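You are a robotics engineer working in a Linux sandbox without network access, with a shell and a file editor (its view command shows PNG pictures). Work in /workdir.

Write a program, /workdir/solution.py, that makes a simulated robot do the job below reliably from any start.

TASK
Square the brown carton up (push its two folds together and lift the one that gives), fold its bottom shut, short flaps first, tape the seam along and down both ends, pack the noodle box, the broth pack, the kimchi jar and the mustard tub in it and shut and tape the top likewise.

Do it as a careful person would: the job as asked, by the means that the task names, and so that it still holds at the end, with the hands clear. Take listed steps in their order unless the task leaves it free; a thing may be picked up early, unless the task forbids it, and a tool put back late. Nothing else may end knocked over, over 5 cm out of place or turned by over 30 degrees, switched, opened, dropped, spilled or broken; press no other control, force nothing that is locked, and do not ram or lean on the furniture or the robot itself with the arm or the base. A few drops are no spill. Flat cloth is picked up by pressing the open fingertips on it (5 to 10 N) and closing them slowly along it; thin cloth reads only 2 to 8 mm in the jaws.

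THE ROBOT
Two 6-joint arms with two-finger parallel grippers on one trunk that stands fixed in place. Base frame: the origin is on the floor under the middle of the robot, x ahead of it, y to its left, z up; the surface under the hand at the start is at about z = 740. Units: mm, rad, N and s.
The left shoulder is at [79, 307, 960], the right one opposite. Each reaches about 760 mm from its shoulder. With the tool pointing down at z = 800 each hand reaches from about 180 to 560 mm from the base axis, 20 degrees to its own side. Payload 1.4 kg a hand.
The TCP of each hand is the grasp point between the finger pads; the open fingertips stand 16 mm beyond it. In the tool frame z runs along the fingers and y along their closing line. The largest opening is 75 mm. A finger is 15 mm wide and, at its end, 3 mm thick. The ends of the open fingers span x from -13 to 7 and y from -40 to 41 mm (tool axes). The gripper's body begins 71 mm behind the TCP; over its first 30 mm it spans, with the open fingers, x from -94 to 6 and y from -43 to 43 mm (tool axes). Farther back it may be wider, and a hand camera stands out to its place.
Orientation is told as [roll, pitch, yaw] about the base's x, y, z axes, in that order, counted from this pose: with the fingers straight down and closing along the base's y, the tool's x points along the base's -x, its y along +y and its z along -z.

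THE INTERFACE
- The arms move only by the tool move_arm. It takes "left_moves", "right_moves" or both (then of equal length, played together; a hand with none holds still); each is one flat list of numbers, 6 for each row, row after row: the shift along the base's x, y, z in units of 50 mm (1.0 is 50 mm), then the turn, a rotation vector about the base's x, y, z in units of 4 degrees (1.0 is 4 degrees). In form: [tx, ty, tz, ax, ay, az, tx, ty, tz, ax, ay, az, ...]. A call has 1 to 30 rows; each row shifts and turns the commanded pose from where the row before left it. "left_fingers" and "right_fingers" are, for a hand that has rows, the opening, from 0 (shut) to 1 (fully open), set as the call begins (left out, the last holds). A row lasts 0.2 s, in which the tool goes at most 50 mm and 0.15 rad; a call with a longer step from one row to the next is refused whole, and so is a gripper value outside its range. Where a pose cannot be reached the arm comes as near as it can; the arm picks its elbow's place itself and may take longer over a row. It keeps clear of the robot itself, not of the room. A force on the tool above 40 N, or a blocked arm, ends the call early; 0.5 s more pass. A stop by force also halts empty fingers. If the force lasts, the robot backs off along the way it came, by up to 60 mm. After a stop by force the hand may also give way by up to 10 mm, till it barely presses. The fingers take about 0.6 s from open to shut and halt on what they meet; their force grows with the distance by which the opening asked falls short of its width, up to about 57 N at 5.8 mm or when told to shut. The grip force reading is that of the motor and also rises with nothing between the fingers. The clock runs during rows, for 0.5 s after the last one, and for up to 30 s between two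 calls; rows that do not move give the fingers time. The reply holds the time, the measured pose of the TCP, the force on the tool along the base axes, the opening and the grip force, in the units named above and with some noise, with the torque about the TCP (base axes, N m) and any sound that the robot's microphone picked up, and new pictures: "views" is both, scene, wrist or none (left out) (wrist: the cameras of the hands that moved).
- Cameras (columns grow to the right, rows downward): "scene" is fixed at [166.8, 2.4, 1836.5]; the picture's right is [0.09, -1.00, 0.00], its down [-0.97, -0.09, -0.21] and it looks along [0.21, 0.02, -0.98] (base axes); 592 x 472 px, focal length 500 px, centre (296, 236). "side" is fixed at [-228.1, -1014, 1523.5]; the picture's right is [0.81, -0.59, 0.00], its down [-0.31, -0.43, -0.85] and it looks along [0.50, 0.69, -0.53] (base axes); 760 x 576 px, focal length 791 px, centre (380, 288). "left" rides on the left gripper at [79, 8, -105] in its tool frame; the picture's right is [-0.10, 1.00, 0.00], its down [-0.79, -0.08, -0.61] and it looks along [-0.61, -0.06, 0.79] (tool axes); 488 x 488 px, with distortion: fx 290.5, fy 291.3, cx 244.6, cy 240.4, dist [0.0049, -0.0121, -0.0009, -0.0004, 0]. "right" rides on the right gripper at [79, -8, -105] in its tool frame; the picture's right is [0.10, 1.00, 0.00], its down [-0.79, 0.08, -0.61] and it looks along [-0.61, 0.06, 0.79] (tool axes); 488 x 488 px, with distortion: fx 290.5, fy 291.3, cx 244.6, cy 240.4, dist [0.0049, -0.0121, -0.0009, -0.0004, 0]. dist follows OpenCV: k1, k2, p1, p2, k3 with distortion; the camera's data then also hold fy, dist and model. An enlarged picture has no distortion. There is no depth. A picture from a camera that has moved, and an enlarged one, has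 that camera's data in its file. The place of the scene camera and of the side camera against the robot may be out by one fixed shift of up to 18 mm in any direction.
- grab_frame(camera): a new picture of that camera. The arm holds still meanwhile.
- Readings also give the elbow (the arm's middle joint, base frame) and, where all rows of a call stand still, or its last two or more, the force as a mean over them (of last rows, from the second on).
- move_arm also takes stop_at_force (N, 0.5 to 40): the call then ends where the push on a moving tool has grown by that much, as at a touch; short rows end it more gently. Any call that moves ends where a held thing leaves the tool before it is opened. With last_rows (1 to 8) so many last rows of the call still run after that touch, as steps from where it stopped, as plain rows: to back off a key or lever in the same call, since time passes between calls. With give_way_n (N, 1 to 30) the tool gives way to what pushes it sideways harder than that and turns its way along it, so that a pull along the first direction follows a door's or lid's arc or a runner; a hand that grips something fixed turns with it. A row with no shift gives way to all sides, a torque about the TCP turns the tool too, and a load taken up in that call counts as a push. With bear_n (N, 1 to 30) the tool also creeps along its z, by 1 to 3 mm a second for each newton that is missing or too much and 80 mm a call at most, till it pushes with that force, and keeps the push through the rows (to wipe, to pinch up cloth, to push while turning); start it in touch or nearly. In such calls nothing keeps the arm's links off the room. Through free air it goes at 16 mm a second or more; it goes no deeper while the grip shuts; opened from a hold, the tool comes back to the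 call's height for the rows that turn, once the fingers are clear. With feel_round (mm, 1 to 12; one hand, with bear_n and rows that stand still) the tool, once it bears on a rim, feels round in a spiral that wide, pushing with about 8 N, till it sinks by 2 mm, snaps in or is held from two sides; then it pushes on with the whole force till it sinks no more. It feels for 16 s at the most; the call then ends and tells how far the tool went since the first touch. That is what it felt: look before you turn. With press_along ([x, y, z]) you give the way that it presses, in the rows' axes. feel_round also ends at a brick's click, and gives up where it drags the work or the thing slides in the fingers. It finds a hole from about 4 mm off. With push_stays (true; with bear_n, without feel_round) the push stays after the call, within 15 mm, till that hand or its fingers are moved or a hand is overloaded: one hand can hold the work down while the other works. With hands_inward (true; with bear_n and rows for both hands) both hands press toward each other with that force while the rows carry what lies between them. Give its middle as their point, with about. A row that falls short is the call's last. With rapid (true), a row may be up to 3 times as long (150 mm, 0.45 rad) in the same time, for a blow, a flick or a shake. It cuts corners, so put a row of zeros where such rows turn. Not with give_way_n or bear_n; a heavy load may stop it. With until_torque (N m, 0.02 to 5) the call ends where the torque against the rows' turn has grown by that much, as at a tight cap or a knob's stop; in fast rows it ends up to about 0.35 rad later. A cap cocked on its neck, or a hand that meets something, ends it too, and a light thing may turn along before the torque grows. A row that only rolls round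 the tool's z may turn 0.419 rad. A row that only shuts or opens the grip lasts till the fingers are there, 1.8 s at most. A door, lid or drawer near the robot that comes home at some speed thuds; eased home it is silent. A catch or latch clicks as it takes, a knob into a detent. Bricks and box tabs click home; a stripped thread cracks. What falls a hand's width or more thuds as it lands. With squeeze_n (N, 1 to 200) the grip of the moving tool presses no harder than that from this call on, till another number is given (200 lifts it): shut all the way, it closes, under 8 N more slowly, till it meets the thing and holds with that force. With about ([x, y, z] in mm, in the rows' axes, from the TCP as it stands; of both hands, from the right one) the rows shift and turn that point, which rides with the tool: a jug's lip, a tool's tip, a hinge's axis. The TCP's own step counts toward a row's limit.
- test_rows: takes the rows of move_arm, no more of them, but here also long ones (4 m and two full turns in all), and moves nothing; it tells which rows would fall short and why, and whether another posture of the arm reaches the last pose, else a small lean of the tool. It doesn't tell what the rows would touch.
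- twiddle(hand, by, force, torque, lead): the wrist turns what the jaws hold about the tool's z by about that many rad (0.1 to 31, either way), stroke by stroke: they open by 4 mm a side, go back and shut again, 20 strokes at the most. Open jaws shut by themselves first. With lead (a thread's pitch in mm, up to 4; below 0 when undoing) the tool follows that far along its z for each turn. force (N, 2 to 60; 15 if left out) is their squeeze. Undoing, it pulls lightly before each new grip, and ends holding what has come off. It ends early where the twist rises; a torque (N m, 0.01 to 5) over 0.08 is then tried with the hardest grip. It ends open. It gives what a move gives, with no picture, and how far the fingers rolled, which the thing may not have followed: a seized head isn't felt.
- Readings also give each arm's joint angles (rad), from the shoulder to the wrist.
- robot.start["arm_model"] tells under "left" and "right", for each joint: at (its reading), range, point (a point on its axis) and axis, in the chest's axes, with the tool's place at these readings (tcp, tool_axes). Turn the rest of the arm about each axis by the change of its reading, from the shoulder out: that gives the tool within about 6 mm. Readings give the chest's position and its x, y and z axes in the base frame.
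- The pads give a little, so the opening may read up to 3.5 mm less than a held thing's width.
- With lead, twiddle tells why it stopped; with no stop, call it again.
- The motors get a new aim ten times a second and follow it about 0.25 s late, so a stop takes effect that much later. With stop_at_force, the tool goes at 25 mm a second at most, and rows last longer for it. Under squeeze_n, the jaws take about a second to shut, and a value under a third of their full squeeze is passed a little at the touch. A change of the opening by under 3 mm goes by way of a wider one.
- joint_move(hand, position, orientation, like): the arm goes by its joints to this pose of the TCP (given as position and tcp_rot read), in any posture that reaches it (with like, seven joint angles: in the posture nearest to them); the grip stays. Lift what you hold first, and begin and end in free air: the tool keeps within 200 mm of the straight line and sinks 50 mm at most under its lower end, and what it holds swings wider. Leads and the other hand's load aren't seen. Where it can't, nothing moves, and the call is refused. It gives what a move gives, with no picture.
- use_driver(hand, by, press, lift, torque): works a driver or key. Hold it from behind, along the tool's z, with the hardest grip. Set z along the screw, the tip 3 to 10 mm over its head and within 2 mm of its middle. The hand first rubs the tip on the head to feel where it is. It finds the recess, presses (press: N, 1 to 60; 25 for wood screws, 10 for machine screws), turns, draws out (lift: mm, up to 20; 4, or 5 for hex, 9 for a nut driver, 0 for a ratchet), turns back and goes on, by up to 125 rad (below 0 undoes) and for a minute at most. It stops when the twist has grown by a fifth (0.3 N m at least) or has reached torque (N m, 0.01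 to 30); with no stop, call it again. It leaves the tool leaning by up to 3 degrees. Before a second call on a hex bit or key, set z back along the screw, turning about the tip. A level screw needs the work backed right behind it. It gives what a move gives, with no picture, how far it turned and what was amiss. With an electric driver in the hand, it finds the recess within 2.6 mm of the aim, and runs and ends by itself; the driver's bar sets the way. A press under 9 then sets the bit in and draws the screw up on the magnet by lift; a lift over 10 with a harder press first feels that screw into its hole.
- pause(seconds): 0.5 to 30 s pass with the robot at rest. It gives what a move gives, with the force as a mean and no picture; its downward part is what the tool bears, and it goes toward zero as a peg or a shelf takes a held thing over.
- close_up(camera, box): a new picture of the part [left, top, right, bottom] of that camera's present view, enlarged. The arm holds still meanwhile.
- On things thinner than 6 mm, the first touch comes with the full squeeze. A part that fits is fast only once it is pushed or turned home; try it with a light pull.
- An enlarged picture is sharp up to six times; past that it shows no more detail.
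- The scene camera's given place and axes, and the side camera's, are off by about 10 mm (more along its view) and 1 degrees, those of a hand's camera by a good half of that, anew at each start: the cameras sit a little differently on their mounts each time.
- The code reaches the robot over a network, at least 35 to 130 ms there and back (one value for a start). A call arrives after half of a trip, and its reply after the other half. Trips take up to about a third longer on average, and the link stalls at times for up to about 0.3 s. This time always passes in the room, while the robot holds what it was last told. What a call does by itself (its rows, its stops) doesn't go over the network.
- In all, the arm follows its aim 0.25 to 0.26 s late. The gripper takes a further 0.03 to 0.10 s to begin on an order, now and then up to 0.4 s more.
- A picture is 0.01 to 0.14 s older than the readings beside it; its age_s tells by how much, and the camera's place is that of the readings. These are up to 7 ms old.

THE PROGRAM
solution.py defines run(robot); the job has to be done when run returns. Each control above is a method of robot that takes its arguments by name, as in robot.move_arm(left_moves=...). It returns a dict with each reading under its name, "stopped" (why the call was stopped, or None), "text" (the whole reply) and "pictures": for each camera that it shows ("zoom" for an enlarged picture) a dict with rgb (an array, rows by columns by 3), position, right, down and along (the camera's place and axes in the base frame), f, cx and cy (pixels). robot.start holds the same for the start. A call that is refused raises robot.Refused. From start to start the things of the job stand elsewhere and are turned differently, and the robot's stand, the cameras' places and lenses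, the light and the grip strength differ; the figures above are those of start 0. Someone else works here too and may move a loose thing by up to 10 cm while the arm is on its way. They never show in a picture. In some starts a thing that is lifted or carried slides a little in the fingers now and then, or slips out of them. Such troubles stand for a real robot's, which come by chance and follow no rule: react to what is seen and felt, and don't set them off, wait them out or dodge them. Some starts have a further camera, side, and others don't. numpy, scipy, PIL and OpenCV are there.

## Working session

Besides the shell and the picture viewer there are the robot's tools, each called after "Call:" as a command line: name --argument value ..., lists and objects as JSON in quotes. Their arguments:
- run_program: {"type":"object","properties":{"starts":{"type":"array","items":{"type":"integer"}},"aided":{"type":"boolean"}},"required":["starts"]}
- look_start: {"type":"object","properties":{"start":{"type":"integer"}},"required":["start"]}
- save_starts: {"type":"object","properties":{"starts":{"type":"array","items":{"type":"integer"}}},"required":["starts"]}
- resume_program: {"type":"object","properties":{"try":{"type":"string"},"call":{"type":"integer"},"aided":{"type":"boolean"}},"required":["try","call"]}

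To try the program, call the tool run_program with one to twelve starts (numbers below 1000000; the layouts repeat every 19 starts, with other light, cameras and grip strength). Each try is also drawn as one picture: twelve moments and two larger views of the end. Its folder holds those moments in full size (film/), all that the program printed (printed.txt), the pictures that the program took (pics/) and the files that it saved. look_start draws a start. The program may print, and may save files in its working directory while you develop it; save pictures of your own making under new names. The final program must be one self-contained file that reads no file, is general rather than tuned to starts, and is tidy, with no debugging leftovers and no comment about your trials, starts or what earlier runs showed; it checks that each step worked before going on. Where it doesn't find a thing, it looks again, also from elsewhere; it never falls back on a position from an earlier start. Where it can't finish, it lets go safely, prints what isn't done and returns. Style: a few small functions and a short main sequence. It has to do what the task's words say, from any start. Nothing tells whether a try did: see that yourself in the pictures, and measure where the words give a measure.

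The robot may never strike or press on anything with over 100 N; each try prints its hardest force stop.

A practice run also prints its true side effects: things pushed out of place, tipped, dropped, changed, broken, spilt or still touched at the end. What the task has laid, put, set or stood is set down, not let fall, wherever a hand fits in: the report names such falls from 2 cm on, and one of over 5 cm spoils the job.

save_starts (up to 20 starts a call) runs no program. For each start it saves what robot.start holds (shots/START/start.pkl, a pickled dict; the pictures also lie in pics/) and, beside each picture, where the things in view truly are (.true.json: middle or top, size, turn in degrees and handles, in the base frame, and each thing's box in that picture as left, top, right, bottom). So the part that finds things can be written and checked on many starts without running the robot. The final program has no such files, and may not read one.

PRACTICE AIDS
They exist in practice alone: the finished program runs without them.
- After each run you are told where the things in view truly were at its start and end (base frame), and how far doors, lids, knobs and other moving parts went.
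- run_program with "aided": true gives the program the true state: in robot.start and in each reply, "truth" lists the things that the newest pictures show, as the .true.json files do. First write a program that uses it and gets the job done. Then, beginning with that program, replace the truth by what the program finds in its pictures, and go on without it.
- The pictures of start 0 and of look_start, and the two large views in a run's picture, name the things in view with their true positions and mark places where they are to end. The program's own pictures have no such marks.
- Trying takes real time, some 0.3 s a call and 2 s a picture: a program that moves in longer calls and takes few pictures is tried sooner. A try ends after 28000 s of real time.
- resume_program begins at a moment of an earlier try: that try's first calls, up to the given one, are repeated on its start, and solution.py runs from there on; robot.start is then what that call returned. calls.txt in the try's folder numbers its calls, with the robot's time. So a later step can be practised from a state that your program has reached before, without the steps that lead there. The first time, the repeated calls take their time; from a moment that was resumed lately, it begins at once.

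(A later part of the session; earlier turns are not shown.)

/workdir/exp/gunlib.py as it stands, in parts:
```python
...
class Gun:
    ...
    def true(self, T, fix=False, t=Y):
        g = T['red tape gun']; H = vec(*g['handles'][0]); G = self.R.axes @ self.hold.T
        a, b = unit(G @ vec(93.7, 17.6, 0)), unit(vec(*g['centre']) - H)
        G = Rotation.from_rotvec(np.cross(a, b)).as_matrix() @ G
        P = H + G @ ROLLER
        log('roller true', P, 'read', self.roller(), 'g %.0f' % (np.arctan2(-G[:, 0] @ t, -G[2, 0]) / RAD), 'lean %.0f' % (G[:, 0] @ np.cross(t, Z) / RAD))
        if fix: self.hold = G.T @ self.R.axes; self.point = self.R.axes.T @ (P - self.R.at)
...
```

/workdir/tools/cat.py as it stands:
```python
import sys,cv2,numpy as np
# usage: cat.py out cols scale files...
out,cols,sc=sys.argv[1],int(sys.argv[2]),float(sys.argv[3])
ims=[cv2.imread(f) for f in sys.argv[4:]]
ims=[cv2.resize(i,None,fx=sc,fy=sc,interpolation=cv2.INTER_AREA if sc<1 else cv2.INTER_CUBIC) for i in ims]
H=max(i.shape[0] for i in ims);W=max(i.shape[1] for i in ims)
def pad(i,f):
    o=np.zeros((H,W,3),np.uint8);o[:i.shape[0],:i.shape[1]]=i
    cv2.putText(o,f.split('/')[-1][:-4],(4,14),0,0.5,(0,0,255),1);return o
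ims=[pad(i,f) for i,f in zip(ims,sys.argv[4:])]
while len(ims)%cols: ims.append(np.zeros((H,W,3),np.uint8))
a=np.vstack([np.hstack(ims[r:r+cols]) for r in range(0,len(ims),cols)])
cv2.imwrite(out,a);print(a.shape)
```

```bash
cd /workdir; for f in sq rolllib flaplib boxlib gunlib holdlib tapelib fliplib r2 d1; do echo "=== $f"; cat exp/$f.py; done
```

```text
=== sq
LONG, SHORT, HIGH, FLAP, CARD = 220.0, 150.0, 112.0, 75.0, 3.5

def arc(side, deg):
    """Where the right fold is, from where it lay, with the carton opened by deg."""
    return SHORT * ((np.cos(2 * RAD) - np.cos(deg * RAD)) * side + (np.sin(deg * RAD) - np.sin(2 * RAD)) * Z)

def diagonal(side, deg):
    return unit((LONG + SHORT * np.cos(deg * RAD)) * side - SHORT * np.sin(deg * RAD) * Z)

def pry(rig, left_fold, side, RL, RR):
    L, R = rig.left, rig.right
    right_fold = left_fold - (LONG + SHORT) * side
    rig.play({L: [tip(left_fold + 10 * side + h * Z, RL) for h in (150, 22)], R: [tip(right_fold - 12 * side + h * Z, RR) for h in (150, 25)]}, {L: 4 / 75, R: 0})
    R.touch(-45 * Z)
    floor = R.tip[2]
    R.leave(20 * Z)
    L.touch(-45 * Z)
    L.grip(None, rows=10, bear_n=15, push_stays=True)
    P = right_fold - 12 * side
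    for height in (8.3, 9.5, 7.0):
        P[2] = floor + height
        R.go(tip(P, RR), speed=60); R.settle(P, RR)
        R.touch(45 * side, 3)
        P0 = R.tip
        R.go(tip(P0, RR, 22 * side), speed=40)
        a = R.tip @ side
        R.go(*[tip(P0 + arc(side, d), RR, 22 * diagonal(side, d)) for d in (4, 7, 12, 20)], speed=20)
        log('height', height, 'adv', R.tip @ side - a, P0, R.tip, R.force)
        if R.tip @ side - a > 5.5: return P0
        R.go(tip(P0, RR, 10 * side), tip(P0 - 10 * side, RR), speed=40)
        R.leave(15 * Z)
        P = P0 - 10 * side

def run(robot):
    rig = Rig(robot); L, R = rig.left, rig.right
    side = Y
    RL, RR = aim((0.3, -.38, -0.85), -X), aim((0.3, .38, -0.85), -X)
    P0 = pry(rig, vec(392, 75, TABLE), side, RL, RR)
    C = (392, -100, 800)
    zoom(rig, 'a20', C)
    R.go(*[tip(P0 + arc(side, d), RR, np.interp(d, (20, 40), (18, 7)) * diagonal(side, d)) for d in range(25, 71, 5)], speed=60)
    zoom(rig, 'a70', C)
    L.leave(20 * Z)
    zoom(rig, 'lift', C)
    s = -70 * side
    rig.play({L: [(L.p + s, L.R)], R: [(R.p + s, R.R)]}, speed=60)
    P0 = P0 + s
    R.go(*[tip(P0 + arc(side, d), RR, 5 * diagonal(side, d) - np.interp(d, (70, 90), (0, 8)) * Z) for d in range(75, 91, 5)], speed=60)
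    zoom(rig, 'a90', C)
    L.leave(25 * side + 40 * Z); L.shift(100 * side + 120 * Z)
    zoom(rig, 'gone', C)
    def over(d): return tip(P0 + arc(side, d), RR, -np.interp(d, (90, 140), (8, 4)) * Z + np.interp(d, (90, 140), (2.5, 0)) * side)
    R.go(*[over(d) for d in range(95, 136, 5)], speed=60)
    zoom(rig, 'a135', C)
    robot.pause(seconds=6)
    R.go(*[tip(P0 + arc(side, d), RR, -np.interp(d, (90, 135), (0, 5)) * Z) for d in range(130, 89, -5)], speed=60)
    zoom(rig, 'back', C)
    R.leave(40 * Z)
    zoom(rig, 'free', C)
=== rolllib
HALF = 113.5
def leaning(inward, phi, theta, face=1):
    a = turn(Y, theta) @ X
    return aim(np.cos(phi * RAD) * a + np.sin(phi * RAD) * inward, face * a)

def roll(rig, c, c1, outline, spot, look=None):
    """c: wall centre before; c1: xy after; outline: corners (x, z) about the centre; spot: where the hands press"""
    L, R = rig.left, rig.right
    def poses(t, gap, force, lift):
        Q = turn(Y, t)
        z = TABLE - min((Q @ vec(x, 0, z))[2] for x, z in outline) + lift
        mid = vec(*(c[:2] + (c1[:2] - c[:2]) * t / 90), z) + Q @ spot
        return {L: L.pose(mid + (HALF + gap) * Y, leaning(-Y, 56, 36 + t), -force * Y),
                R: R.pose(mid - (HALF + gap) * Y, leaning(Y, 48, 24 + t * 0.97, -1), force * Y)}
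    def play(steps, fingers=None, **o):
        ps = [poses(*s) for s in steps]
        return rig.play({h: [p[h] for p in ps] for h in (L, R)}, fingers, **o)
    first = poses(0, 50, 0, 90)
    rig.play({h: h.swing(first[h]) for h in (L, R)}, {L: 50 / 75, R: 0})
    play([(0, 20, 0, 0)])
    L.sync(); R.sync()
    play([(0, 0, 0, 0), (0, 0, 6, 0)], speed=40)
    if look: look('grip')
    play([(0, 0, 6, 10)] + [(t, 0, 6, 12) for t in range(9, 46, 9)], speed=100)
    if look: look('half')
    play([(t, 0, 6, 12) for t in range(54, 91, 9)], speed=100)
    if look: look('air')
    play([(90, 0, 6, -1)], speed=30)
    play([(90, 0, 0, -1), (90, 25, 0, 0)], speed=40)
    if look: look('down')
    play([(60, 60, 0, 60)])

def stand_up(rig, c, c1, below, look=None):
    """Pinch the upper long flap of the lying carton (centre c) and stand it on its far end, `below` under its centre, at c1."""
    L = rig.left
    def axes(th):
        a = turn(Y, th) @ X
        z = unit(a - Y)
        return aim(z, a + Y)
    def pose(edge, body, hand, lift=0):
        hinge = edge + turn(Y, body) @ vec(-below - 56, 0, 155) + lift * Z
        return L.pose(hinge - 52 * turn(Y, hand) @ X + 45 * Y, axes(hand), point=TCP)
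    edge = vec(c[0] + below, c[1], TABLE)
    E = edge + vec(-below - 131, 45, 155)
    P = E + turn(Y, 45) @ vec(20, 0, 26)
    back = -60 * axes(45)[:, 2]
    L.go(*L.swing(L.pose(P + back + 30 * Z, axes(45), point=TCP)), L.pose(P + back, axes(45), point=TCP), fingers=1)
    L.go(L.pose(P, axes(45), point=TCP), speed=100)
    if look: look('in')
    L.go(pose(edge, 8, 45), fingers=0, speed=70)
    if look: look('grip')
    edge1 = vec(c1[0] - 78, c1[1], TABLE)
    L.go(pose(edge, 20, 45, 5), pose(edge, 35, 48, 20), pose(edge1, 55, 68, 20), speed=120)
    if look: look('half')
    L.go(pose(edge1, 60, 72, 0), pose(edge1, 70, 78, -1), pose(edge1, 80, 81, -1), pose(edge1, 90, 84, 0), speed=70)
    if look: look('up')
    L.grip(0.5)
    L.shift(-60 * L.R[:, 2])
=== flaplib
def lean(inward, phi, theta=90, spin=0):
    a = turn(Y, theta) @ X
    z = np.cos(phi * RAD) * a + np.sin(phi * RAD) * inward
    return turn(z, spin) @ aim(z, -inward)

def both(rig, f, steps, fingers=None, **o):
    return rig.play({h: [f(h, s, *k) for k in steps] for h, s in ((rig.left, 1), (rig.right, -1))}, fingers, **o)

def short_flaps(rig, top, deep=160, look=None):
    def at(h, s, deg, r=56):
        P = top + vec(2, s * (110 - r * np.sin(deg * RAD)), -4 + r * np.cos(deg * RAD))
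        n = vec(0, s * np.cos(deg * RAD), np.sin(deg * RAD))
        R = lean(-s * Y, np.interp(deg, (0, 90, 135, 160), (42, 40, 30, 18)), np.interp(deg, (-25, 40), (78, 87)))
        return h.pose(P + 8 * n, R, -np.interp(deg, (-5, 15), (0, 3)) * n)
    rig.play({h: h.swing(at(h, s, -20, 100)) for h, s in ((rig.left, 1), (rig.right, -1))}, {rig.left: 0.65, rig.right: 0.65})
    both(rig, at, [(-25, 60), (0,), (20,)], speed=80)
    if look: look('s20')
    both(rig, at, [(40,)], speed=80)
    if look: look('s40')
    both(rig, at, [(65,), (90,)], speed=80)
    if look: look('s90')
    both(rig, at, [(110,), (130,)], speed=80)
    if look: look('s130')
    both(rig, at, [(145,), (deep,)], speed=80)
    if look: look('sdeep')
    rig.robot.pause(seconds=3)
    both(rig, at, [(135,), (110,), (90,), (45,), (10, 110)], speed=120)
    if look: look('sfree')

def tilt(a, b):
    return unit((np.tan(a * RAD), np.tan(b * RAD), -1))

def long_flaps(rig, top, look=None):
    def at(h, s, d, z, force=0, y=0):
        deg = np.degrees(np.arctan2(max(d + 7, 0), z))
        n = vec(s * np.cos(deg * RAD), 0, np.sin(deg * RAD))
        P = top + vec(s * (75 - d), y * (s > 0), z + (y / 3) * (s < 0))
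        R = aim(tilt(np.interp(deg, (0, 60), (3, -10)), np.interp(deg, (0, 90), (-64, -50))), -X) if s > 0 else turn(Y, -np.interp(deg, (0, 60), (38, 52))) @ DOWN
        return h.pose(P, R, -force * n)
    rig.play({h: h.swing(at(h, s, -35, 60, 0, 150)) for h, s in ((rig.left, 1), (rig.right, -1))}, {rig.left: 0, rig.right: 1})
    both(rig, at, [(-28, 56)], speed=150)
    if look: look('l-22')
    both(rig, at, [(-7, 56), (0, 56, 3), (15, 55, 6)], speed=60)
    if look: look('l20')
    both(rig, at, [(42, 50, 6)], speed=60)
    if look: look('l45')
    both(rig, at, [(48, 30, 6), (46, 8, 7)], speed=60)
    if look: look('l90')
    rig.robot.pause(seconds=2)
    both(rig, at, [(40, 30, 2), (25, 55), (5, 100)], speed=100)
    if look: look('lfree')
=== boxlib
class Box:
    def __init__(self, centre, azimuth, top):
        self.centre, self.azimuth, self.top = vec(*centre), azimuth, top
    @property
    def along(self): return turn(Z, self.azimuth) @ X
    @property
    def across(self): return np.cross(Z, self.along)
    def at(self, a=0, b=0, z=0): return vec(*self.centre, self.top + z) + a * self.along + b * self.across

def swivel(rig, box, centre, azimuth, force, look=None):
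    def at(h, s, k, gap, push, z=-25):
        b = Box(box.centre + (vec(*centre) - box.centre) * k, box.azimuth + (azimuth - box.azimuth) * k, box.top)
        phi, th = (32, 15) if s > 0 else (27, np.interp(b.azimuth, (90, 145), (22, 52)))
        zt = unit(-Z - s * b.along * np.tan(phi * RAD) - b.across * np.tan(th * RAD))
        R = turn(zt, 25 * (s > 0)) @ aim(zt, b.across)
        return h.pose(b.at(s * (116 + gap), 0, z), R, -s * push * b.along)
    rig.play({h: h.swing(at(h, s, 0, 40, 0, 90)) for h, s in ((rig.left, 1), (rig.right, -1))}, {rig.left: 0, rig.right: 0})
    both(rig, at, [(0, 20, 0)])
    both(rig, at, [(0, 0, 0), (0, 0, force)], speed=40)
    if look: look('grip')
    both(rig, at, [(k / 6, 0, force) for k in range(1, 7)], speed=90)
    if look: look('turned')
    mid = (rig.left.where() + rig.right.where()) / 2
    log('mid', mid, 'span', np.linalg.norm(rig.left.where() - rig.right.where()))
    both(rig, at, [(1, 0, 0), (1, 20, 0)], speed=50)
    both(rig, at, [(1, 40, 0, 90)])
    box.centre, box.azimuth = vec(*centre), azimuth
=== gunlib
ROLL, ROLLER = vec(130, 26, 0), vec(234, -35, 0)
def gun_axes(t, g):
    u = -Z*np.cos(g*RAD) - t*np.sin(g*RAD); v = Z*np.sin(g*RAD) - t*np.cos(g*RAD)
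    return np.column_stack([u, v, np.cross(u, v)])
HOLD = aim(vec(0.4, 0, -1), X)
GRIP = vec(50, 0, -2)
class Gun:
    def __init__(self, R):
        self.R = R; self.hold = HOLD; self.point = HOLD.T @ (ROLLER - GRIP)
        R.weight, R.centre = 3.8, HOLD.T @ (vec(118, 10, 0) - GRIP); R.sync()
    def pose(self, P, g, push=TCP, t=Y):
        return self.R.pose(P, gun_axes(t, g) @ self.hold, push, self.point)
    def roller(self): return self.R.where(self.point)
    def true(self, T, fix=False, t=Y):
        g = T['red tape gun']; H = vec(*g['handles'][0]); G = self.R.axes @ self.hold.T
        a, b = unit(G @ vec(93.7, 17.6, 0)), unit(vec(*g['centre']) - H)
        G = Rotation.from_rotvec(np.cross(a, b)).as_matrix() @ G
        P = H + G @ ROLLER
        log('roller true', P, 'read', self.roller(), 'g %.0f' % (np.arctan2(-G[:, 0] @ t, -G[2, 0]) / RAD), 'lean %.0f' % (G[:, 0] @ np.cross(t, Z) / RAD))
        if fix: self.hold = G.T @ self.R.axes; self.point = self.R.axes.T @ (P - self.R.at)
def gun_truth(rig):
    for cam in ('right', 'side', 'scene'):
        T = truth(rig.robot.grab_frame(camera=cam))
        log(cam, len(T), 'red tape gun' in T)
        if 'red tape gun' in T: break
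    g = T['red tape gun']
    return vec(*g['handles'][0]), turn(Z, g['yaw'])
def take_gun(rig):
    R = rig.right
    R.go((vec(380, -400, 930), DOWN), fingers=0.8)
    H, G = gun_truth(rig)
    N = G @ aim(-Z, -X)
    R.go((H + G @ vec(25, 0, 70), N))
    R.shift(-68 * Z, speed=80)
    R.grip(0, rows=5)
    R.shift(15 * Z, speed=40)
    c = H + G @ ROLL
    def at(a): 
        Q = turn(Z, a); return c + Q @ (R.p - c), Q @ R.R
    R.go(*[at(a) for a in range(10, 51, 10)])
    R.shift(-16 * Z, speed=40)
    R.grip(0.8); R.shift(100 * Z)
    R.go((R.p, turn(Z, -90) @ R.R), (R.p, turn(Z, -180) @ R.R), spin=42)
    H, G = gun_truth(rig)
    N = G @ HOLD
    P = H + G @ GRIP
    R.go((P + 70 * Z, N))
    R.shift(-70 * Z, speed=80)
    R.grip(0, rows=5)
    R.shift(150 * Z, speed=100)
    return Gun(R)
=== holdlib
def hold(rig, top, y=80, force=18):
    L = rig.left
    R = lean(-Y, 58, 90)
    P = top + vec(0, y, 0)
    L.go(*L.swing(L.pose(P + 110 * Z, R)), fingers=1)
    L.go(L.pose(P + 55 * Z, R), L.pose(P + 25 * Z, R, -5 * Z), L.pose(P + 12 * Z, R, -10 * Z), speed=60)
    L.go(L.pose(P + 5 * Z, R, -force * Z), fingers=0.55, speed=20)

=== tapelib
def heard(rig): return ' '.join(l for l in rig.last['text'].split('\n') if 'heard' in l)
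def hold1(rig, box, a=20, force=22):
    L = rig.left
    R = lean(-box.along, 42)
    L.go(*L.swing(L.pose(box.at(a, 0, 110), R)), fingers=1)
    L.go(L.pose(box.at(a, 0, 55), R), L.pose(box.at(a, 0, 25), R, -5 * Z), L.pose(box.at(a, 0, 12), R, -10 * Z), speed=60)
    L.go(L.pose(box.at(a, 0, 0), R, -force * Z), fingers=0.55, speed=25)
R2 = lean(turn(Z, -97) @ X, 42)
def unhold(rig, box):
    L = rig.left
    R1 = lean(-box.along, 42)
    L.go(L.pose(box.at(20, 0, 0), R1), L.pose(box.at(20, 0, 35), R1), L.pose(box.at(-20, -125, 35), R2), speed=120)
def hold2(rig, box, force=22):
    L = rig.left
    L.go(L.pose(box.at(-35, -20, 25), R2))
    L.go(L.pose(box.at(-35, -20, 2), R2), L.pose(box.at(-35, -20, 0), R2, -force * Z), speed=50)

def tape(rig, gun, box, look):
    R = rig.right
    def axes(g): return gun_axes(box.along, g) @ gun.hold
    def go(*steps, **o): R.go(*[R.pose(P, axes(g), point=gun.point) for P, g in steps], **o)
    def local(P): 
        d = P - box.at()
        return vec(d @ box.along, d @ box.across, d[2])
    sides = []
    for a in (50, -70):
        go((box.at(a, 130, -18), 20))
        P = R.bear(box.at(a, 118, -18), axes(20), -2.5 * box.across, gun.point)
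        sides.append(P); log('side', local(P), R.force)
        go((P + 15 * box.across, 20), speed=80)
    look('side')
    d = sides[0] - sides[1]
    seam = Box(box.centre, np.degrees(np.arctan2(d[1], d[0])), box.top)
    seam.centre = seam.centre + (((sides[0] - seam.at()) @ seam.across - HALFGUN - 78.5) * seam.across)[:2]
    box = seam; log('seam', box.centre, box.azimuth)
    drift = np.zeros(3)
    def run_along(points, normal, force=6.5):
        nonlocal drift
        drift = drift - (drift @ normal) * normal
        start = gun.roller()
        for P, g in points:
            P = P + ((gun.roller() - P) @ normal) * normal
            R.go(R.pose(P - drift, axes(g), -force * normal, gun.point), speed=60)
            miss = gun.roller() - P
            drift = np.clip(drift + 0.5 * (miss - (miss @ normal) * normal), -15, 15)
            log('  at', local(gun.roller()), 'want', local(P), 'F', vec(R.force @ box.along, R.force @ box.across, R.force[2]), heard(rig), rig.last['stopped'] or '')
            if abs((gun.roller() - start) @ normal) > 25: raise Failed('off')
    go((box.at(-160, 90, -10), 10), (box.at(-160, 0, -40), 10))
    P = R.bear(box.at(-135, 0, -40), axes(10), 2.5 * box.along, gun.point)
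    log('wall', local(P)); a0 = local(P)[0] + 123.5
    run_along([(box.at(0, 0, z), 10) for z in (-42, -33, -24, -15, -7)], -box.along)
    look('wall')
    go((box.at(a0 - 126, 0, -5), 10), (box.at(a0 - 126, 0, 22), 14), (box.at(a0 - 106, 0, 24), 18), speed=70)
    P = R.bear(box.at(a0 - 106, 0, 15), axes(18), -3 * Z, gun.point)
    log('top', local(P), heard(rig))
    run_along([(box.at(a0 + a), 18) for a in (-106, -95, -84, -73)], Z)
    look('top1')
    unhold(rig, box)
    run_along([(box.at(a0 + a), np.interp(a, (-20, 55), (18, 40))) for a in range(-57, 56, 16)], Z)
    look('mid')
    hold2(rig, box)
    run_along([(box.at(a0 + a), 40) for a in (68, 81, 94, 106)], Z)
    look('top2')
    z0 = local(gun.roller())[2] - 9.5
    go((box.at(a0 + 108, 0, z0 + 22), 43), (box.at(a0 + 140, 0, z0 + 22), 50), (box.at(a0 + 140, 0, z0 - 22), 50), speed=70)
    drift = gun.roller() - box.at(a0 + 140, 0, z0 - 22)
    log('hang', drift)
    look('over')
    P = R.bear(box.at(a0 + 122, 0, z0 - 22) - drift, axes(50), -1.5 * box.along, gun.point, 3)
    log('end', local(P), heard(rig))
    run_along([(box.at(0, 0, z0 - 18), 50)], box.along, 3.5)
    run_along([(box.at(0, 0, z0 + z), 50) for z in (-16, -24, -32, -40, -48)], box.along)
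    look('end')
    run_along([(box.at(0, 0, z0 - 48), g) for g in (44, 36, 28, 20)], box.along, 4)
    look('cut')
    go((gun.roller() + 20 * box.along, 25)); log(heard(rig))
    go((gun.roller() + 110 * Z, 30)); log(heard(rig))
    look('away')
    return box, a0, z0
HALFGUN = 23
=== fliplib
def pivot_axes(s, theta, phi=36, spin=25):
    a = turn(Y, theta) @ X
    z = np.cos(phi * RAD) * a - s * np.sin(phi * RAD) * Y
    return turn(z, -s * spin) @ aim(z, np.cross(Y, a))
def flip(rig, box, x1, force=5, look=None):
    x0, y = box.centre
    def at(h, s, x, z, theta, gap=0, push=force):
        return h.pose(vec(x, y + s * (116 + gap), TABLE + z), pivot_axes(s, theta), -s * push * Y)
    xa, xb = x0 - 25, x1 + 25
    rig.play({h: h.swing(at(h, s, xa, 250, 55, 40, 0)) for h, s in ((rig.left, 1), (rig.right, -1))}, {rig.left: 0, rig.right: 0})
    both(rig, at, [(xa, 92, 55, 20, 0)])
    both(rig, at, [(xa, 92, 55, 0, 0), (xa, 92, 55)], speed=40)
    if look: look('grip')
    both(rig, at, [(xa + 10, 125, 62)], speed=40)
    if look: look('125')
    both(rig, at, [(xa + 15, 145, 75)], speed=30)
    if look: look('145')
    both(rig, at, [(xb - 66, 165, 100)], speed=30)
    if look: look('165')
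    both(rig, at, [(xb - 60, 145, 100), (xb - 30, 128, 100)], speed=30)
    if look: look('128')
    both(rig, at, [(xb, 99, 100)], speed=30)
    if look: look('down')
    both(rig, at, [(xb, 99, 100, 0, 0), (xb, 105, 100, 25, 0)], speed=50)
    both(rig, at, [(xb, 250, 75, 50, 0)])
=== r2
def run(robot):
    rig = Rig(robot); L, R = rig.left, rig.right
    box = Box((410, -125), 147, 927)
    gun = Gun(R)
    L.p, L.R = L.pose(box.at(-35, -20, 0), R2, -22 * Z)
    def look(tag): zoom(rig, tag, box.at(0, 0, -60), 260, 'side')
    L.go(L.pose(box.at(-35, -20, 2), R2), L.pose(box.at(-35, -60, 50), R2), speed=100)
    L.go(*L.swing((vec(380, 250, 1000), aim((0.3, -0.3, -1), -X))))
    R.go(gun.pose(box.at(-60, 190, 110), 25, t=box.along))
    N = turn(Z, 51) @ HOLD; P = vec(492, -448, 767)
    R.go(*R.swing(R.pose(P + 150 * Z, N, point=TCP), 12))
    R.go(R.pose(P + 15 * Z, N, point=TCP), speed=120)
    R.weight = 0
    R.go(R.pose(P, N, point=TCP), speed=40)
    R.grip(0.8); R.shift(120 * Z)
    zoom(rig, 'tape', box.at(0, 0, -20), 130, 'side')
    zoom(rig, 'tape', box.at(0, 0, -20), 130, 'scene')
    swivel(rig, box, (380, -100), 90, 4)
    look('back')
    zoom(rig, 'tape', box.at(0, 0, -20), 130, 'side')
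    zoom(rig, 'tape', box.at(0, 0, -20), 130, 'scene')
    roll(rig, vec(380, -100, 871), vec(440, -100, 0), [(x, z) for x in (-78.5, 78.5) for z in (59.5, -131)], vec(0, 0, 8), look)
    look('lying')
=== d1
def within(side, P, R, point=TIP, margin=0.05):
    out = unit((P - SHOULDER[side]) * (1, 1, 0))
    for lean in range(0, 70, 3):
        Q = turn(np.cross(out, Z), lean) @ R
        if slack(side, P - Q @ point, Q) > margin: return Q
def park(rig):
    rig.play({h: h.swing(chain(h.side, vec(s * 1.1, -0.25, 1.65, 1.35, 0, 0))[1]) for h, s in ((rig.left, 1), (rig.right, -1))}, {rig.left: 1, rig.right: 1}, speed=240, spin=42)
def run(robot):
    quiet()
    rig = Rig(robot); L, R = rig.left, rig.right
    D = {}
    def keep(tag, r):
        D[tag] = {k: v for k, v in r.items() if k != 'text'}; truth(r)
    truth(robot.start)
    park(rig)
    keep('scene', robot.grab_frame(camera='scene'))
    b = TRUTH['back wall']; ax = -unit(b['axis']); side = np.cross(Z, ax); c = vec(*b['pivot']) + 185 * side; c[2] = 860
    def sideways(h, P):
        out = unit((P - SHOULDER[h.side]) * (1, 1, 0))
        return aim(out * np.sin(60 * RAD) - Z * np.cos(60 * RAD), np.cross(out, Z) * (1 if h is R else -1))
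    P = {L: c + 90 * Y, R: c - 60 * Y}
    P = {h: vec(max(p[0], 380), p[1], p[2]) for h, p in P.items()}
    log([slack(h.side, *h.pose(p, sideways(h, p))) for h, p in P.items()])
    log(rig.play({h: h.swing(h.pose(p + 60 * Z, sideways(h, p))) + [h.pose(p, sideways(h, p))] for h, p in P.items()}, {L: 0, R: 0}))
    pic = D['scene']['pictures']['scene']
    m = _proj(pic, (P[L] + P[R]) / 2); hw = 200 * pic['f'] / np.linalg.norm(c - pic['position'])
    keep('tips', robot.close_up(camera='scene', box=[float(v) for v in np.clip([m[0] - hw, m[1] - hw, m[0] + hw, m[1] + hw], 0, [592, 472, 592, 472])]))
    rig.play({h: [h.pose(p + 100 * Z, sideways(h, p))] for h, p in P.items()})
    park(rig)
    G = c - 330 * Y + 60 * X; G[2] = 900
    Q = within('right', G, turn(Z, -20) @ DOWN)
    R.go(*R.swing(R.pose(G, Q)))
    keep('gunfar', robot.grab_frame(camera='right'))
    if 'red tape gun' in TRUTH:
        g = TRUTH['red tape gun']; G = vec(*g['handles'][0]) + vec(25, 0, 70)
        R.go(R.pose(G, turn(Z, g['yaw']) @ DOWN), fingers=0.8)
        keep('gun', robot.grab_frame(camera='right'))
        R.shift(100 * Z)
    park(rig)
    for name in ('noodle box', 'broth pack', 'kimchi jar', 'mustard tub'):
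        if name not in TRUTH: continue
        t = TRUTH[name]; G = vec(*t['centre'][:2], 850)
        az = np.degrees(np.arctan2(G[1] - 300, G[0] - 60)); step = {'noodle box': 180, 'broth pack': 90}.get(name, 1)
        yaw = az + (t['yaw'] - az + step / 2) % step - step / 2
        Q = within('left', G, turn(Z, yaw) @ DOWN)
        if Q is None: continue
        L.go(*L.swing(L.pose(G, Q)), fingers=1)
        keep(name, robot.grab_frame(camera='left'))
    D['truth'] = dict(TRUTH)
    pickle.dump(D, open('data.pkl', 'wb'))
```

```bash
cd /workdir; ls exp tools; ls runs | tail -50 | tr '\n' ' '; cat last.sh; cat tools/vlib.py; python3 -c "
import json
d=json.load(open('shots/6/pics/000_scene.true.json')) if __import__('os').path.exists('shots/6/pics/000_scene.true.json') else None
print(d)"; ls shots/6 shots/6/pics
```

```text
exp:
boxlib.py
c1.py
d1.py
e1.py
e2.py
e3.py
e4.py
e5.py
e6.py
e7.py
e8.py
f1.py
f2.py
flaplib.py
fliplib.py
g1.py
g2.py
g3.py
g4.py
gunlib.py
holdlib.py
kin_old.py
motion_old.py
p1.py
r1.py
r2.py
r3.py
rolllib.py
sq.py
t1.py
t2.py
t3.py
t4.py
t5.py
t6.py
tapelib.py

tools:
camerr.py
cat.py
chk.py
coll.py
lay.py
layouts.py
m.py
packkin.py
pinchkin.py
plat.py
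rect.py
rollkin.py
rollkin2.py
showdata.py
stiff.py
t.py
tapekin.py
tapekin2.py
tapekin3.py
tapekin4.py
tapekin5.py
tapekin6.py
top.py
v1.py
v2.py
vlib.py
wristpic.py
015_start6 016_start6 017_start6 018_start6 019_start6 020_start6 021_start6 022_start6 023_start6 024_start6 025_start6 026_start6 027_start6 028_start6 029_start6 030_start6 031_start6 032_start6 033_start6 034_start6 035_start6 036_start6 037_start6 038_start6 039_start6 040_start6 041_start6 042_start6 043_start6 044_start6 045_start6 046_start6 047_start6 048_start6 049_start6 050_start6 051_start6 052_start6 053_start6 054_start6 055_start6 056_start6 057_start6 058_start6 059_start6 060_start6 061_start0 061_start12 061_start17 061_start8 #!/bin/bash
# last.sh [cols] [scale] : log and montage of the newest run
cd /workdir; d=${D:-$(ls -d runs/* | tail -1)}; echo $d; date +%T; [ -z "$Q" ] && cat $d/log.txt | tail -${N:-70}; python3 tools/cat.py view/a.png ${1:-3} ${2:-0.7} $d/s[0-9]*.png
import pickle,glob,sys,time,json
exec(open('/workdir/src/kin.py').read()+open('/workdir/src/motion.py').read()+open('/workdir/src/vision.py').read())
np.set_printoptions(precision=1,suppress=True,linewidth=200)
def draw(im,v,parts,origin,axes,col=(255,0,255),k=1):
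    P,_=v.outline([origin+p@axes.T for p in parts])
    for u in v.project(P): cv2.circle(im,(int((u[0]+.5)*k),int((u[1]+.5)*k)),1,col,-1)
def classes(v):
    im=np.zeros(v.masks['table'].shape+(3,),'u1')+90
    for k,c in (('table',(0,130,0)),('dark',(0,0,0)),('brown',(40,110,170)),('pale',(255,255,255)),('blue',(255,80,0)),('red',(0,0,255)),('yellow',(0,255,255))): im[v.masks[k]>.5]=c
    return im
def truthframe(T,name):
    if name=='flat':
        b=T['back wall']; ax=-unit(b['axis']); side=np.cross(Z,ax); c=vec(*b['pivot'])+185*side
        return Frame(c[0],c[1],np.degrees(np.arctan2(side[1],side[0])))
    if name=='gun': g=T['red tape gun']; return Frame(*g['handles'][0][:2],g['yaw'])
    return Frame(*T[name]['centre'][:2],T[name]['yaw'])
def diff(f,t,period):
    if f is None: return 'NONE'
    return '(%3.0f,%3.0f,%3.0f)'%(*(f.origin-t.origin)[:2],f.facing(t.azimuth,period).azimuth-t.azimuth)
SH=dict(GROCERIES,flat=FLAT,gun=GUN)
{'time_s': 0.0, 'things': [{'name': 'brown carton', 'centre': [396.0, -35.0, 742.0], 'size': [220.0, 111.0, 4.0], 'yaw': -90.0, 'tilt': 0, 'foot_top_z': [740.0, 743.0]}, {'name': 'noodle box', 'centre': [411.0, 259.0, 757.0], 'size': [150.0, 48.0, 34.0], 'yaw': -8.0, 'tilt': 0, 'foot_top_z': [740.0, 774.0], 'box': [384, 284, 451, 365]}, {'name': 'brown carton inside', 'top': [346.0, -35.0, 818.0], 'size': [208.0, 138.0], 'yaw': -90.0}, {'name': 'broth pack', 'centre': [429.0, 158.0, 772.0], 'size': [56.0, 40.0, 64.0], 'yaw': -113.0, 'tilt': 0, 'foot_top_z': [740.0, 804.0], 'box': [346, 284, 385, 326]}, {'name': 'kimchi jar', 'centre': [604.0, 205.0, 770.0], 'size': [54.0, 54.0, 60.0], 'yaw': -64.0, 'tilt': 0, 'foot_top_z': [740.0, 800.0], 'box': [332, 390, 366, 424]}, {'name': 'mustard tub', 'centre': [568.0, 332.0, 760.0], 'size': [46.0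, 46.0, 40.0], 'yaw': -113.0, 'tilt': 0, 'foot_top_z': [740.0, 780.0], 'box': [408, 409, 439, 437]}, {'name': 'brown carton front bottom flap', 'centre': [302.0, -35.0, 742.0], 'handles': [[272.0, 1.0, 742.0]], 'moves': 'turns', 'axis': [0.0, 1.0, 0.0], 'pivot': [340.0, -35.0, 742.0], 'now': 0.0, 'shut_open': [90.0, 0.0], 'box': [276, 187, 358, 249]}, {'name': 'brown carton left bottom flap', 'centre': [306.0, 0.0, 748.0], 'handles': [[276.0, -24.0, 749.0]], 'moves': 'turns', 'axis': [0.0, -1.0, 0.03], 'pivot': [344.0, 0.0, 748.0], 'now': 0.0, 'shut_open': [90.0, 0.0], 'box': [277, 188, 358, 250]}, {'name': 'brown carton back bottom flap', 'centre': [301.0, -185.0, 751.0], 'handles': [[271.0, -220.0, 751.0]], 'moves': 'turns', 'axis': [0.0, -1.0, 0.0], 'pivot': [339.0, -185.0, 751.0], 'now': 0.0, 'shut_open': [90.0, 0.0], 'box': [184, 143, 292, 215]}, {'name': 'brown carton left wall', 'centre': [396.0, 0.0, 748.0], 'moves': 'turns', 'axis': [-1.0, 0.0, 0.0], 'pivot': [396.0, -75.0, 749.0], 'now': 2.0, 'shut_open': [90.0, 0.0], 'box': [251, 218, 343, 298]}, {'name': 'brown carton right bottom flap', 'centre': [305.0, -220.0, 744.0], 'handles': [[275.0, -196.0, 744.0]], 'moves': 'turns', 'axis': [0.0, 1.0, -0.03], 'pivot': [343.0, -220.0, 744.0], 'now': -0.0, 'shut_open': [90.0, 0.0]}, {'name': 'brown carton back wall', 'centre': [395.0, -185.0, 751.0], 'moves': 'turns', 'axis': [-1.0, 0.0, 0.0], 'pivot': [395.0, -295.0, 749.0], 'now': 178.0, 'shut_open': [90.0, 0.0], 'box': [153, 171, 277, 264]}, {'name': 'splash pan', 'centre': [375.0, 410.0, 749.0], 'size': [160.0, 160.0, 18.0], 'yaw': -78.0, 'tilt': 0, 'foot_top_z': [740.0, 758.0], 'box': [455, 299, 546, 389]}, {'name': 'brown carton right wall', 'centre': [395.0, -221.0, 744.0], 'moves': 'turns', 'axis': [-1.0, 0.0,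 0.0], 'pivot': [395.0, -145.0, 743.0], 'now': 2.0, 'shut_open': [90.0, 0.0]}, {'name': 'brown carton left top flap', 'centre': [486.0, -1.0, 748.0], 'handles': [[516.0, -1.0, 748.0]], 'moves': 'turns', 'axis': [0.0, 1.0, -0.03], 'pivot': [448.0, -1.0, 748.0], 'now': 0.0, 'shut_open': [90.0, 0.0], 'box': [233, 263, 318, 332]}, {'name': 'brown carton front top flap', 'centre': [490.0, -36.0, 742.0], 'handles': [[519.0, -36.0, 742.0]], 'moves': 'turns', 'axis': [0.0, -1.0, 0.0], 'pivot': [452.0, -36.0, 742.0], 'now': 0.0, 'shut_open': [90.0, 0.0], 'box': [201, 264, 316, 334]}]}
shots/6:
pics
start.pkl

shots/6/pics:
000_left.json
000_left.png
000_left.true.json
000_right.json
000_right.png
000_right.true.json
000_scene.json
000_scene.png
000_scene.true.json
000_side.json
000_side.png
000_side.true.json
```

View /workdir/shots/6/pics/000_scene.png

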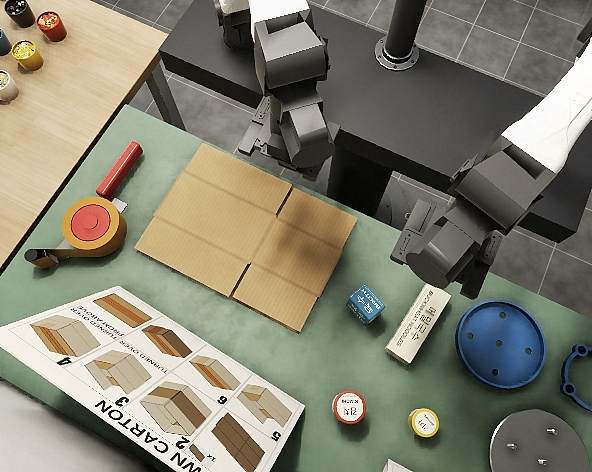

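```bash
cd /workdir; cat tools/layouts.py; python3 tools/layouts.py; cat tools/lay.py; cat exp/p1.py; cat tools/coll.py; cat tools/v1.py
```

```text
import json,glob,numpy as np
def layout(n):
    T={}
    for f in glob.glob(f'/workdir/shots/{n}/pics/*.true.json'):
        for t in json.load(open(f))['things']: T[t['name']]=t
    b=T['brown carton back wall']; ax=-np.array(b['axis']); ax[2]=0; ax/=np.linalg.norm(ax)
    side=np.array([-ax[1],ax[0],0]); c=np.array(b['pivot'])+185*side; c[2]=740
    return c,ax,side,T
import json,glob,numpy as np,cv2
ims=[]
for n in range(19):
    T={}
    for f in glob.glob(f'shots/{n}/pics/*.true.json'):
        for t in json.load(open(f))['things']: T[t['name']]=t
    s=0.3; W,H=int(1250*s),int(720*s); im=np.full((H,W,3),255,'u1')
    px=lambda p:(int((560-p[1])*s),int((800-p[0])*s))
    def box(c,sz,yaw,col,fill=1):
        a=np.radians(yaw);u=np.array([np.cos(a),np.sin(a)]);v=np.array([-u[1],u[0]])
        P=np.array([px(np.array(c[:2])+i*u*sz[0]/2+j*v*sz[1]/2) for i,j in((1,1),(1,-1),(-1,-1),(-1,1))])
        cv2.fillPoly(im,[P],col) if fill else cv2.polylines(im,[P],1,col)
    box((10,0),(300,860),0,(200,200,200))
    b=T['brown carton back wall']; ax=-np.array(b['axis'][:2]); c={'yaw':np.degrees(np.arctan2(ax[1],ax[0]))-90}
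    a=np.radians(c['yaw']);u=np.array([np.cos(a),np.sin(a)]); cc=np.array(b['pivot'][:2])-185*u
    print(n,cc.round(),round(c['yaw']+90),[(k,t['centre'][:2],t['size'],t['yaw']) for k,t in T.items() if 'leaflet' in k or 'gun' in k])
    box(cc,(370,262),c['yaw'],(120,180,220))
    for k,t in T.items():
        if 'carton' in k and 'leaflet' not in k or 'size' not in t or 'centre' not in t: continue
        col={'noodle box':(90,90,90),'broth pack':(200,60,0),'kimchi jar':(0,0,220),'mustard tub':(0,200,230),'red tape gun':(80,80,255)}.get(k)
        box(t['centre'],t['size'],t['yaw'],col or (0,150,0),col is not None)
    for y in (300,-300): cv2.circle(im,px((60,y)),int(500*s),(255,150,255),1)
    cv2.line(im,px((0,0)),px((800,0)),(180,180,180))
    cv2.putText(im,'%d (%d,%d) %d'%(n,*cc,c['yaw']+90),(4,14),0,.45,(0,0,0)); cv2.rectangle(im,(0,0),(W-1,H-1),(0,0,0))
    ims.append(im)
ims.append(ims[0]*0)
cv2.imwrite('view/a.png',np.vstack([np.hstack(ims[i:i+4]) for i in range(0,20,4)]))
def run(robot):
    quiet()
    rig = Rig(robot); L, R = rig.left, rig.right
    top = vec(415, -101, 855)
    def look(tag): zoom(rig, tag, top, 200, 'side')
    def at(h, s, deg, r=56):
        P = top + vec(2, s * (110 - r * np.sin(deg * RAD)), -4 + r * np.cos(deg * RAD))
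        n = vec(0, s * np.cos(deg * RAD), np.sin(deg * RAD))
        R = lean(-s * Y, np.interp(deg, (0, 90, 135, 160), (42, 40, 30, 18)), np.interp(deg, (-25, 40), (78, 87)))
        return h.pose(P + 8 * n, R, -np.interp(deg, (-5, 15), (0, 3)) * n)
    rig.play({h: h.swing(at(h, s, -20, 100)) for h, s in ((rig.left, 1), (rig.right, -1))}, {rig.left: 0.65, rig.right: 0.65})
    both(rig, at, [(-25, 60), (0,), (20,), (40,), (65,), (90,), (105,)], speed=80)
    for hold in (2, 10, 20, 30):
        both(rig, at, [(90,), (105,)], speed=80)
        robot.pause(seconds=hold)
        look('held%d' % hold)
        both(rig, at, [(90,), (70,), (45,)], speed=100)
        look('free%d' % hold)
    robot.pause(seconds=20)
    look('later')
import sys; sys.path.insert(0,'/workdir/src')
from kin import *
TIP=vec(-3,0,16)
def _box(lo,hi,step=8):
    g=[np.linspace(a,b,max(2,int((b-a)/step)+1)) for a,b in zip(lo,hi)]
    P=np.stack(np.meshgrid(*g,indexing='ij'),-1).reshape(-1,3)
    on=np.zeros(len(P),bool)
    for k in range(3): on|=(P[:,k]==lo[k])|(P[:,k]==hi[k])
    return P[on]
def hand_parts(side,w=0):
    s=1 if side=='left' else -1
    fing=[]
    for z in np.arange(16,-63,-4.):
        xl=np.interp(-z,[-16,30,50,63],[-7,-50,-96,-96]); t=np.interp(-z,[-16,10,52,63],[2.5,7.5,24,24])
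        for x in np.linspace(xl,5,max(2,int((5-xl)/6)+1)):
            for y in (w/2,w/2+t):
                fing+= [(x,y,z),(x,-y,z)]
    cyl=[(-44+28*np.cos(a),28*np.sin(a),z) for a in np.arange(0,6.28,.3) for z in np.arange(-190,-84,8)]
    return dict(finger=np.array(fing),body=_box((-98,-42,-85),(4,42,-62)),cyl=np.array(cyl),
      cam=_box((63,8*s-17,-139),(97,8*s+17,-105)),stalk=_box((-16,-7,-130),(63,7,-116)))
def motor(side,p,R):
    q=joints(side,p,R); h,_=chain(side,q)
    ax,pl=h[4]; a4,p4=h[3]
    return ax,pl
def plate_dist(P,o,A,lo,hi):
    L=(P-o)@A; d=np.maximum(np.array(lo)-L,L-np.array(hi))
    return np.where((d<=0).all(1),d.max(1),np.linalg.norm(np.maximum(d,0),axis=1))
def carton(top,flaps,yaw=0):
    """top: centre at long-flap hinge height. flaps: dict near, far, left, right angles"""
    Q=turn(Z,yaw); out={}
    for n,o,half,dist,dz in (('near',-X,113,75,0),('far',X,113,75,0),('left',Y,74,110,-4),('right',-Y,74,110,-4)):
        o=Q@o; t=np.cross(Z,o); h=top+dist*o+dz*Z
        out[n+'_wall']=(h,np.column_stack([t,Z,o]),(-half,-110,0),(half,0,3.5))
        a=flaps[n]*RAD; up=Z*np.cos(a)-o*np.sin(a); nn=o*np.cos(a)+Z*np.sin(a)
        out[n]=(h,np.column_stack([t,up,nn]),(-half,0,0),(half,75,3.5))
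    return out
def clear(side,p,R,C,w=0,skip=(),thr=12):
    res=[]
    for k,P in hand_parts(side,w).items():
        W=p+P@R.T
        for n,pl in C.items():
            if (k,n) in skip: continue
            d=plate_dist(W,*pl).min()
            if d<thr: res.append('%s/%s %.0f'%(k,n,d))
    return res
def cloud(side,p,R,w=0): return p+np.vstack(list(hand_parts(side,w).values()))@R.T
def between(a,b):
    from scipy.spatial import cKDTree
    return cKDTree(a).query(b)[0].min()
exec(open('/workdir/tools/vlib.py').read())
ims=[]
for d in sys.argv[1:]:
    D=pickle.load(open(d+'/data.pkl','rb')); T=D['truth']
    pic=D['scene']['pictures']['scene']; v=View(pic); im=classes(v); t0=time.time(); s=[]
    for name,sh in SH.items():
        v.debug=None
        f=v.find(sh,vec(430,50 if name in GROCERIES else -250,740),450)
        try: s.append('%s%s %.2f/%.2f'%(name[:4],diff(f,truthframe(T,name),sh.period),*v.debug[:2]))
        except Exception as e: s.append(name[:4]+' ?')
        if f: draw(im,v,sh.parts,f.origin,f.axes)
    print(d[-8:],' '.join(s),'%.1fs'%(time.time()-t0)); row=[cv2.resize(im,(470,375),interpolation=cv2.INTER_AREA)]; s=[]
    for name in list(GROCERIES)+['gun']:
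        im=np.zeros((488,488,3),'u1')
        if name in D:
            v=View(list(D[name]['pictures'].values())[0]); im=classes(v); t=truthframe(T,name); v.debug=(0,0)
            f=v.find(SH[name],t.origin,120)
            s.append('%s%s %.2f/%.2f'%(name[:4],diff(f,t,SH[name].period),*v.debug[:2]))
            if f: draw(im,v,SH[name].parts,f.origin,f.axes)
        if name!='mustard tub': row.append(cv2.resize(im,(375,375),interpolation=cv2.INTER_AREA)[:,15:360])
    print('   wrist',' '.join(s)); ims.append(np.hstack(row))
cv2.imwrite('view/a.png',np.vstack(ims[:4]))
```

```bash
cd /workdir; python3 tools/lay.py | cut -c1-260
```

```text
0 [ 426. -266.] -17 []
1 [ 377. -150.] 18 []
2 [ 391. -312.] 5 []
3 [ 350. -267.] 22 []
4 [ 399. -245.] -13 []
5 [ 445. -141.] 2 []
6 [ 395. -110.] 0 []
7 [ 450. -250.] 0 []
8 [321. -89.] 12 []
9 [ 452. -249.] 1 []
10 [ 450. -250.] 0 []
11 [ 312. -281.] -2 []
12 [ 523. -251.] 1 []
13 [ 438. -180.] -9 []
14 [ 434. -156.] 10 []
15 [ 350. -150.] 0 []
16 [ 310. -256.] 5 []
17 [ 280. -226.] 16 [('red tape gun', [366.0, -462.0], [307.0, 125.0, 58.0], -1.0)]
18 [ 325. -205.] 31 []
```

View /workdir/view/a.png

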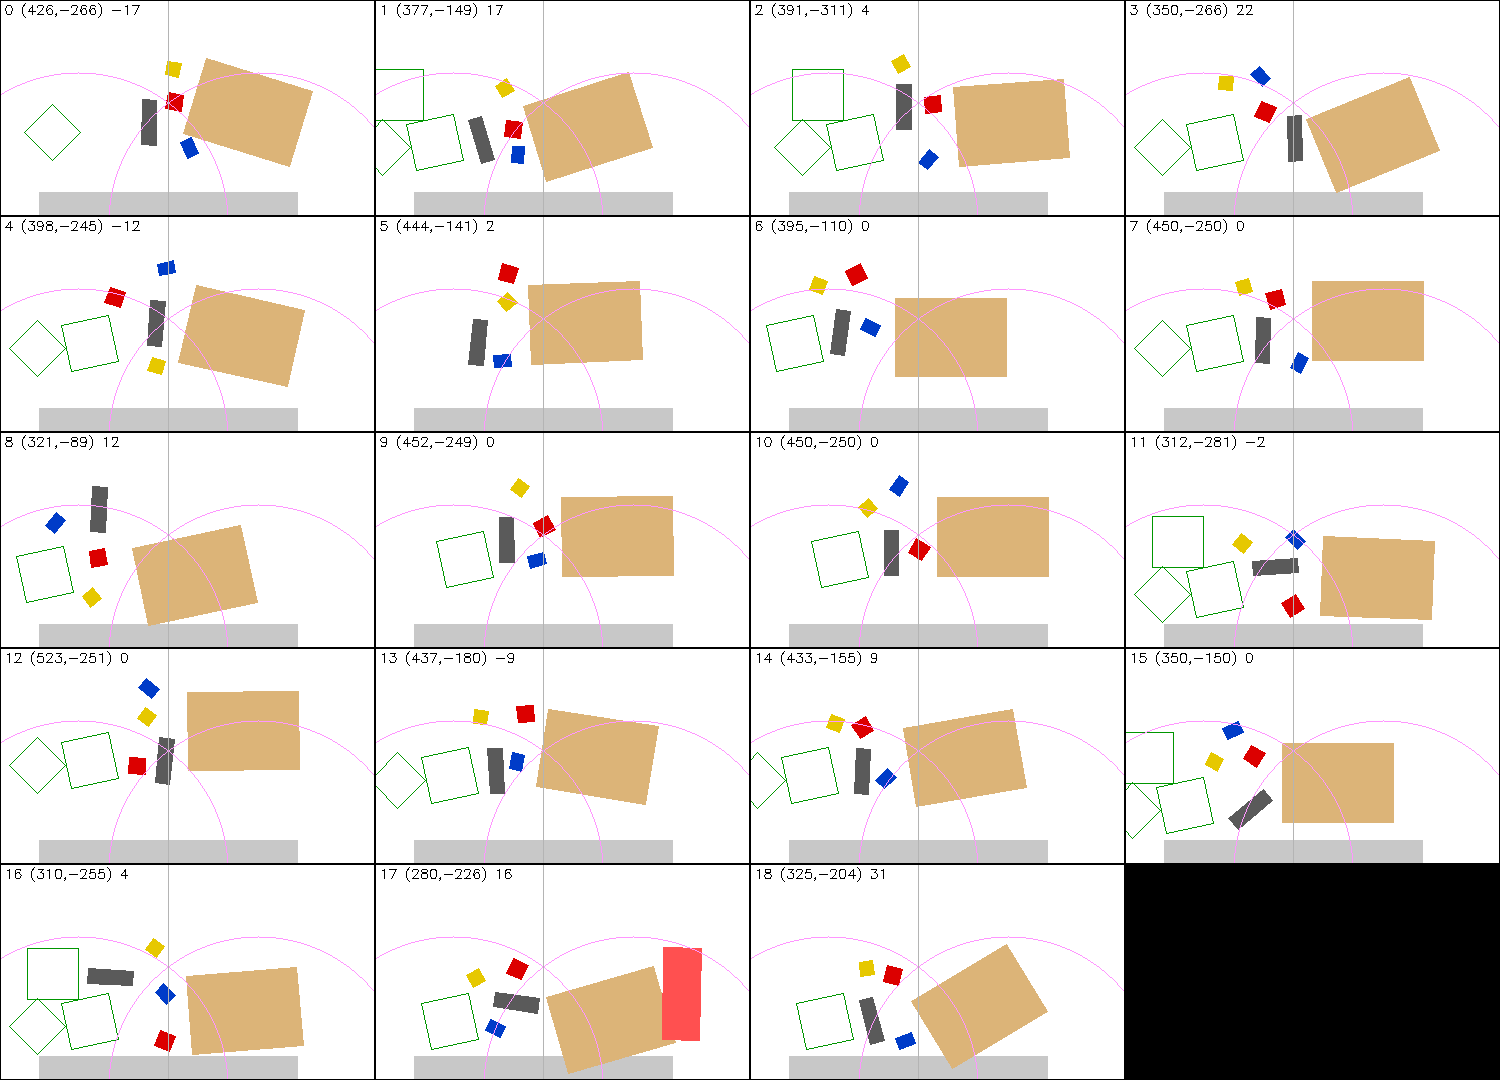

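```bash
cd /workdir; python3 - <<'E'
import json,glob,numpy as np,re
for n in (0,6,7,8,12,15,17):
    for d in sorted(glob.glob(f'runs/*_start{n}'))[-1:]:
        print(d, [f.split('/')[-1] for f in glob.glob(d+'/*')])
E
python3 tools/cat.py view/b.png 5 0.66 $(for i in $(seq 0 18); do echo shots/$i/pics/000_scene.png; done)
```

```text
runs/061_start0 ['log.txt', 'film', 'calls.txt', 'solution.py', 'data.pkl', 'printed.txt', 'pics', 'film.png']
runs/060_start6 ['log.txt', 'film', 's07_held30.png', 's04_free10.png', 'calls.txt', 'solution.py', 's05_held20.png', 's02_free2.png', 's06_free20.png', 's01_held2.png', 'printed.txt', 's09_later.png', 's03_held10.png', 'pics', 's08_free30.png', 'film.png']
runs/004_start7 ['log.txt', 'film', 'calls.txt', 'solution.py', 's06_a60.png', 's03_a8.png', 's05_a40.png', 's07_a90.png', 's08_a110.png', 's01_down.png', 's09_free.png', 's02_touch.png', 'printed.txt', 'pics', 's04_a20.png', 'film.png']
runs/061_start8 ['log.txt', 'film', 'calls.txt', 'solution.py', 'data.pkl', 'printed.txt', 'pics', 'film.png']
runs/061_start12 ['log.txt', 'film', 'calls.txt', 'solution.py', 'data.pkl', 'printed.txt', 'pics', 'film.png']
runs/013_start15 ['log.txt', 'film', 'calls.txt', 's08_k23.png', 'solution.py', 's01_k2.png', 's07_k20.png', 's02_k5.png', 's06_k17.png', 's04_k11.png', 'printed.txt', 'pics', 's03_k8.png', 's05_k14.png', 's09_end.png', 'film.png']
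runs/061_start17 ['log.txt', 'film', 'calls.txt', 'solution.py', 'data.pkl', 'printed.txt', 'pics', 'film.png']
(1248, 1955, 3)
```

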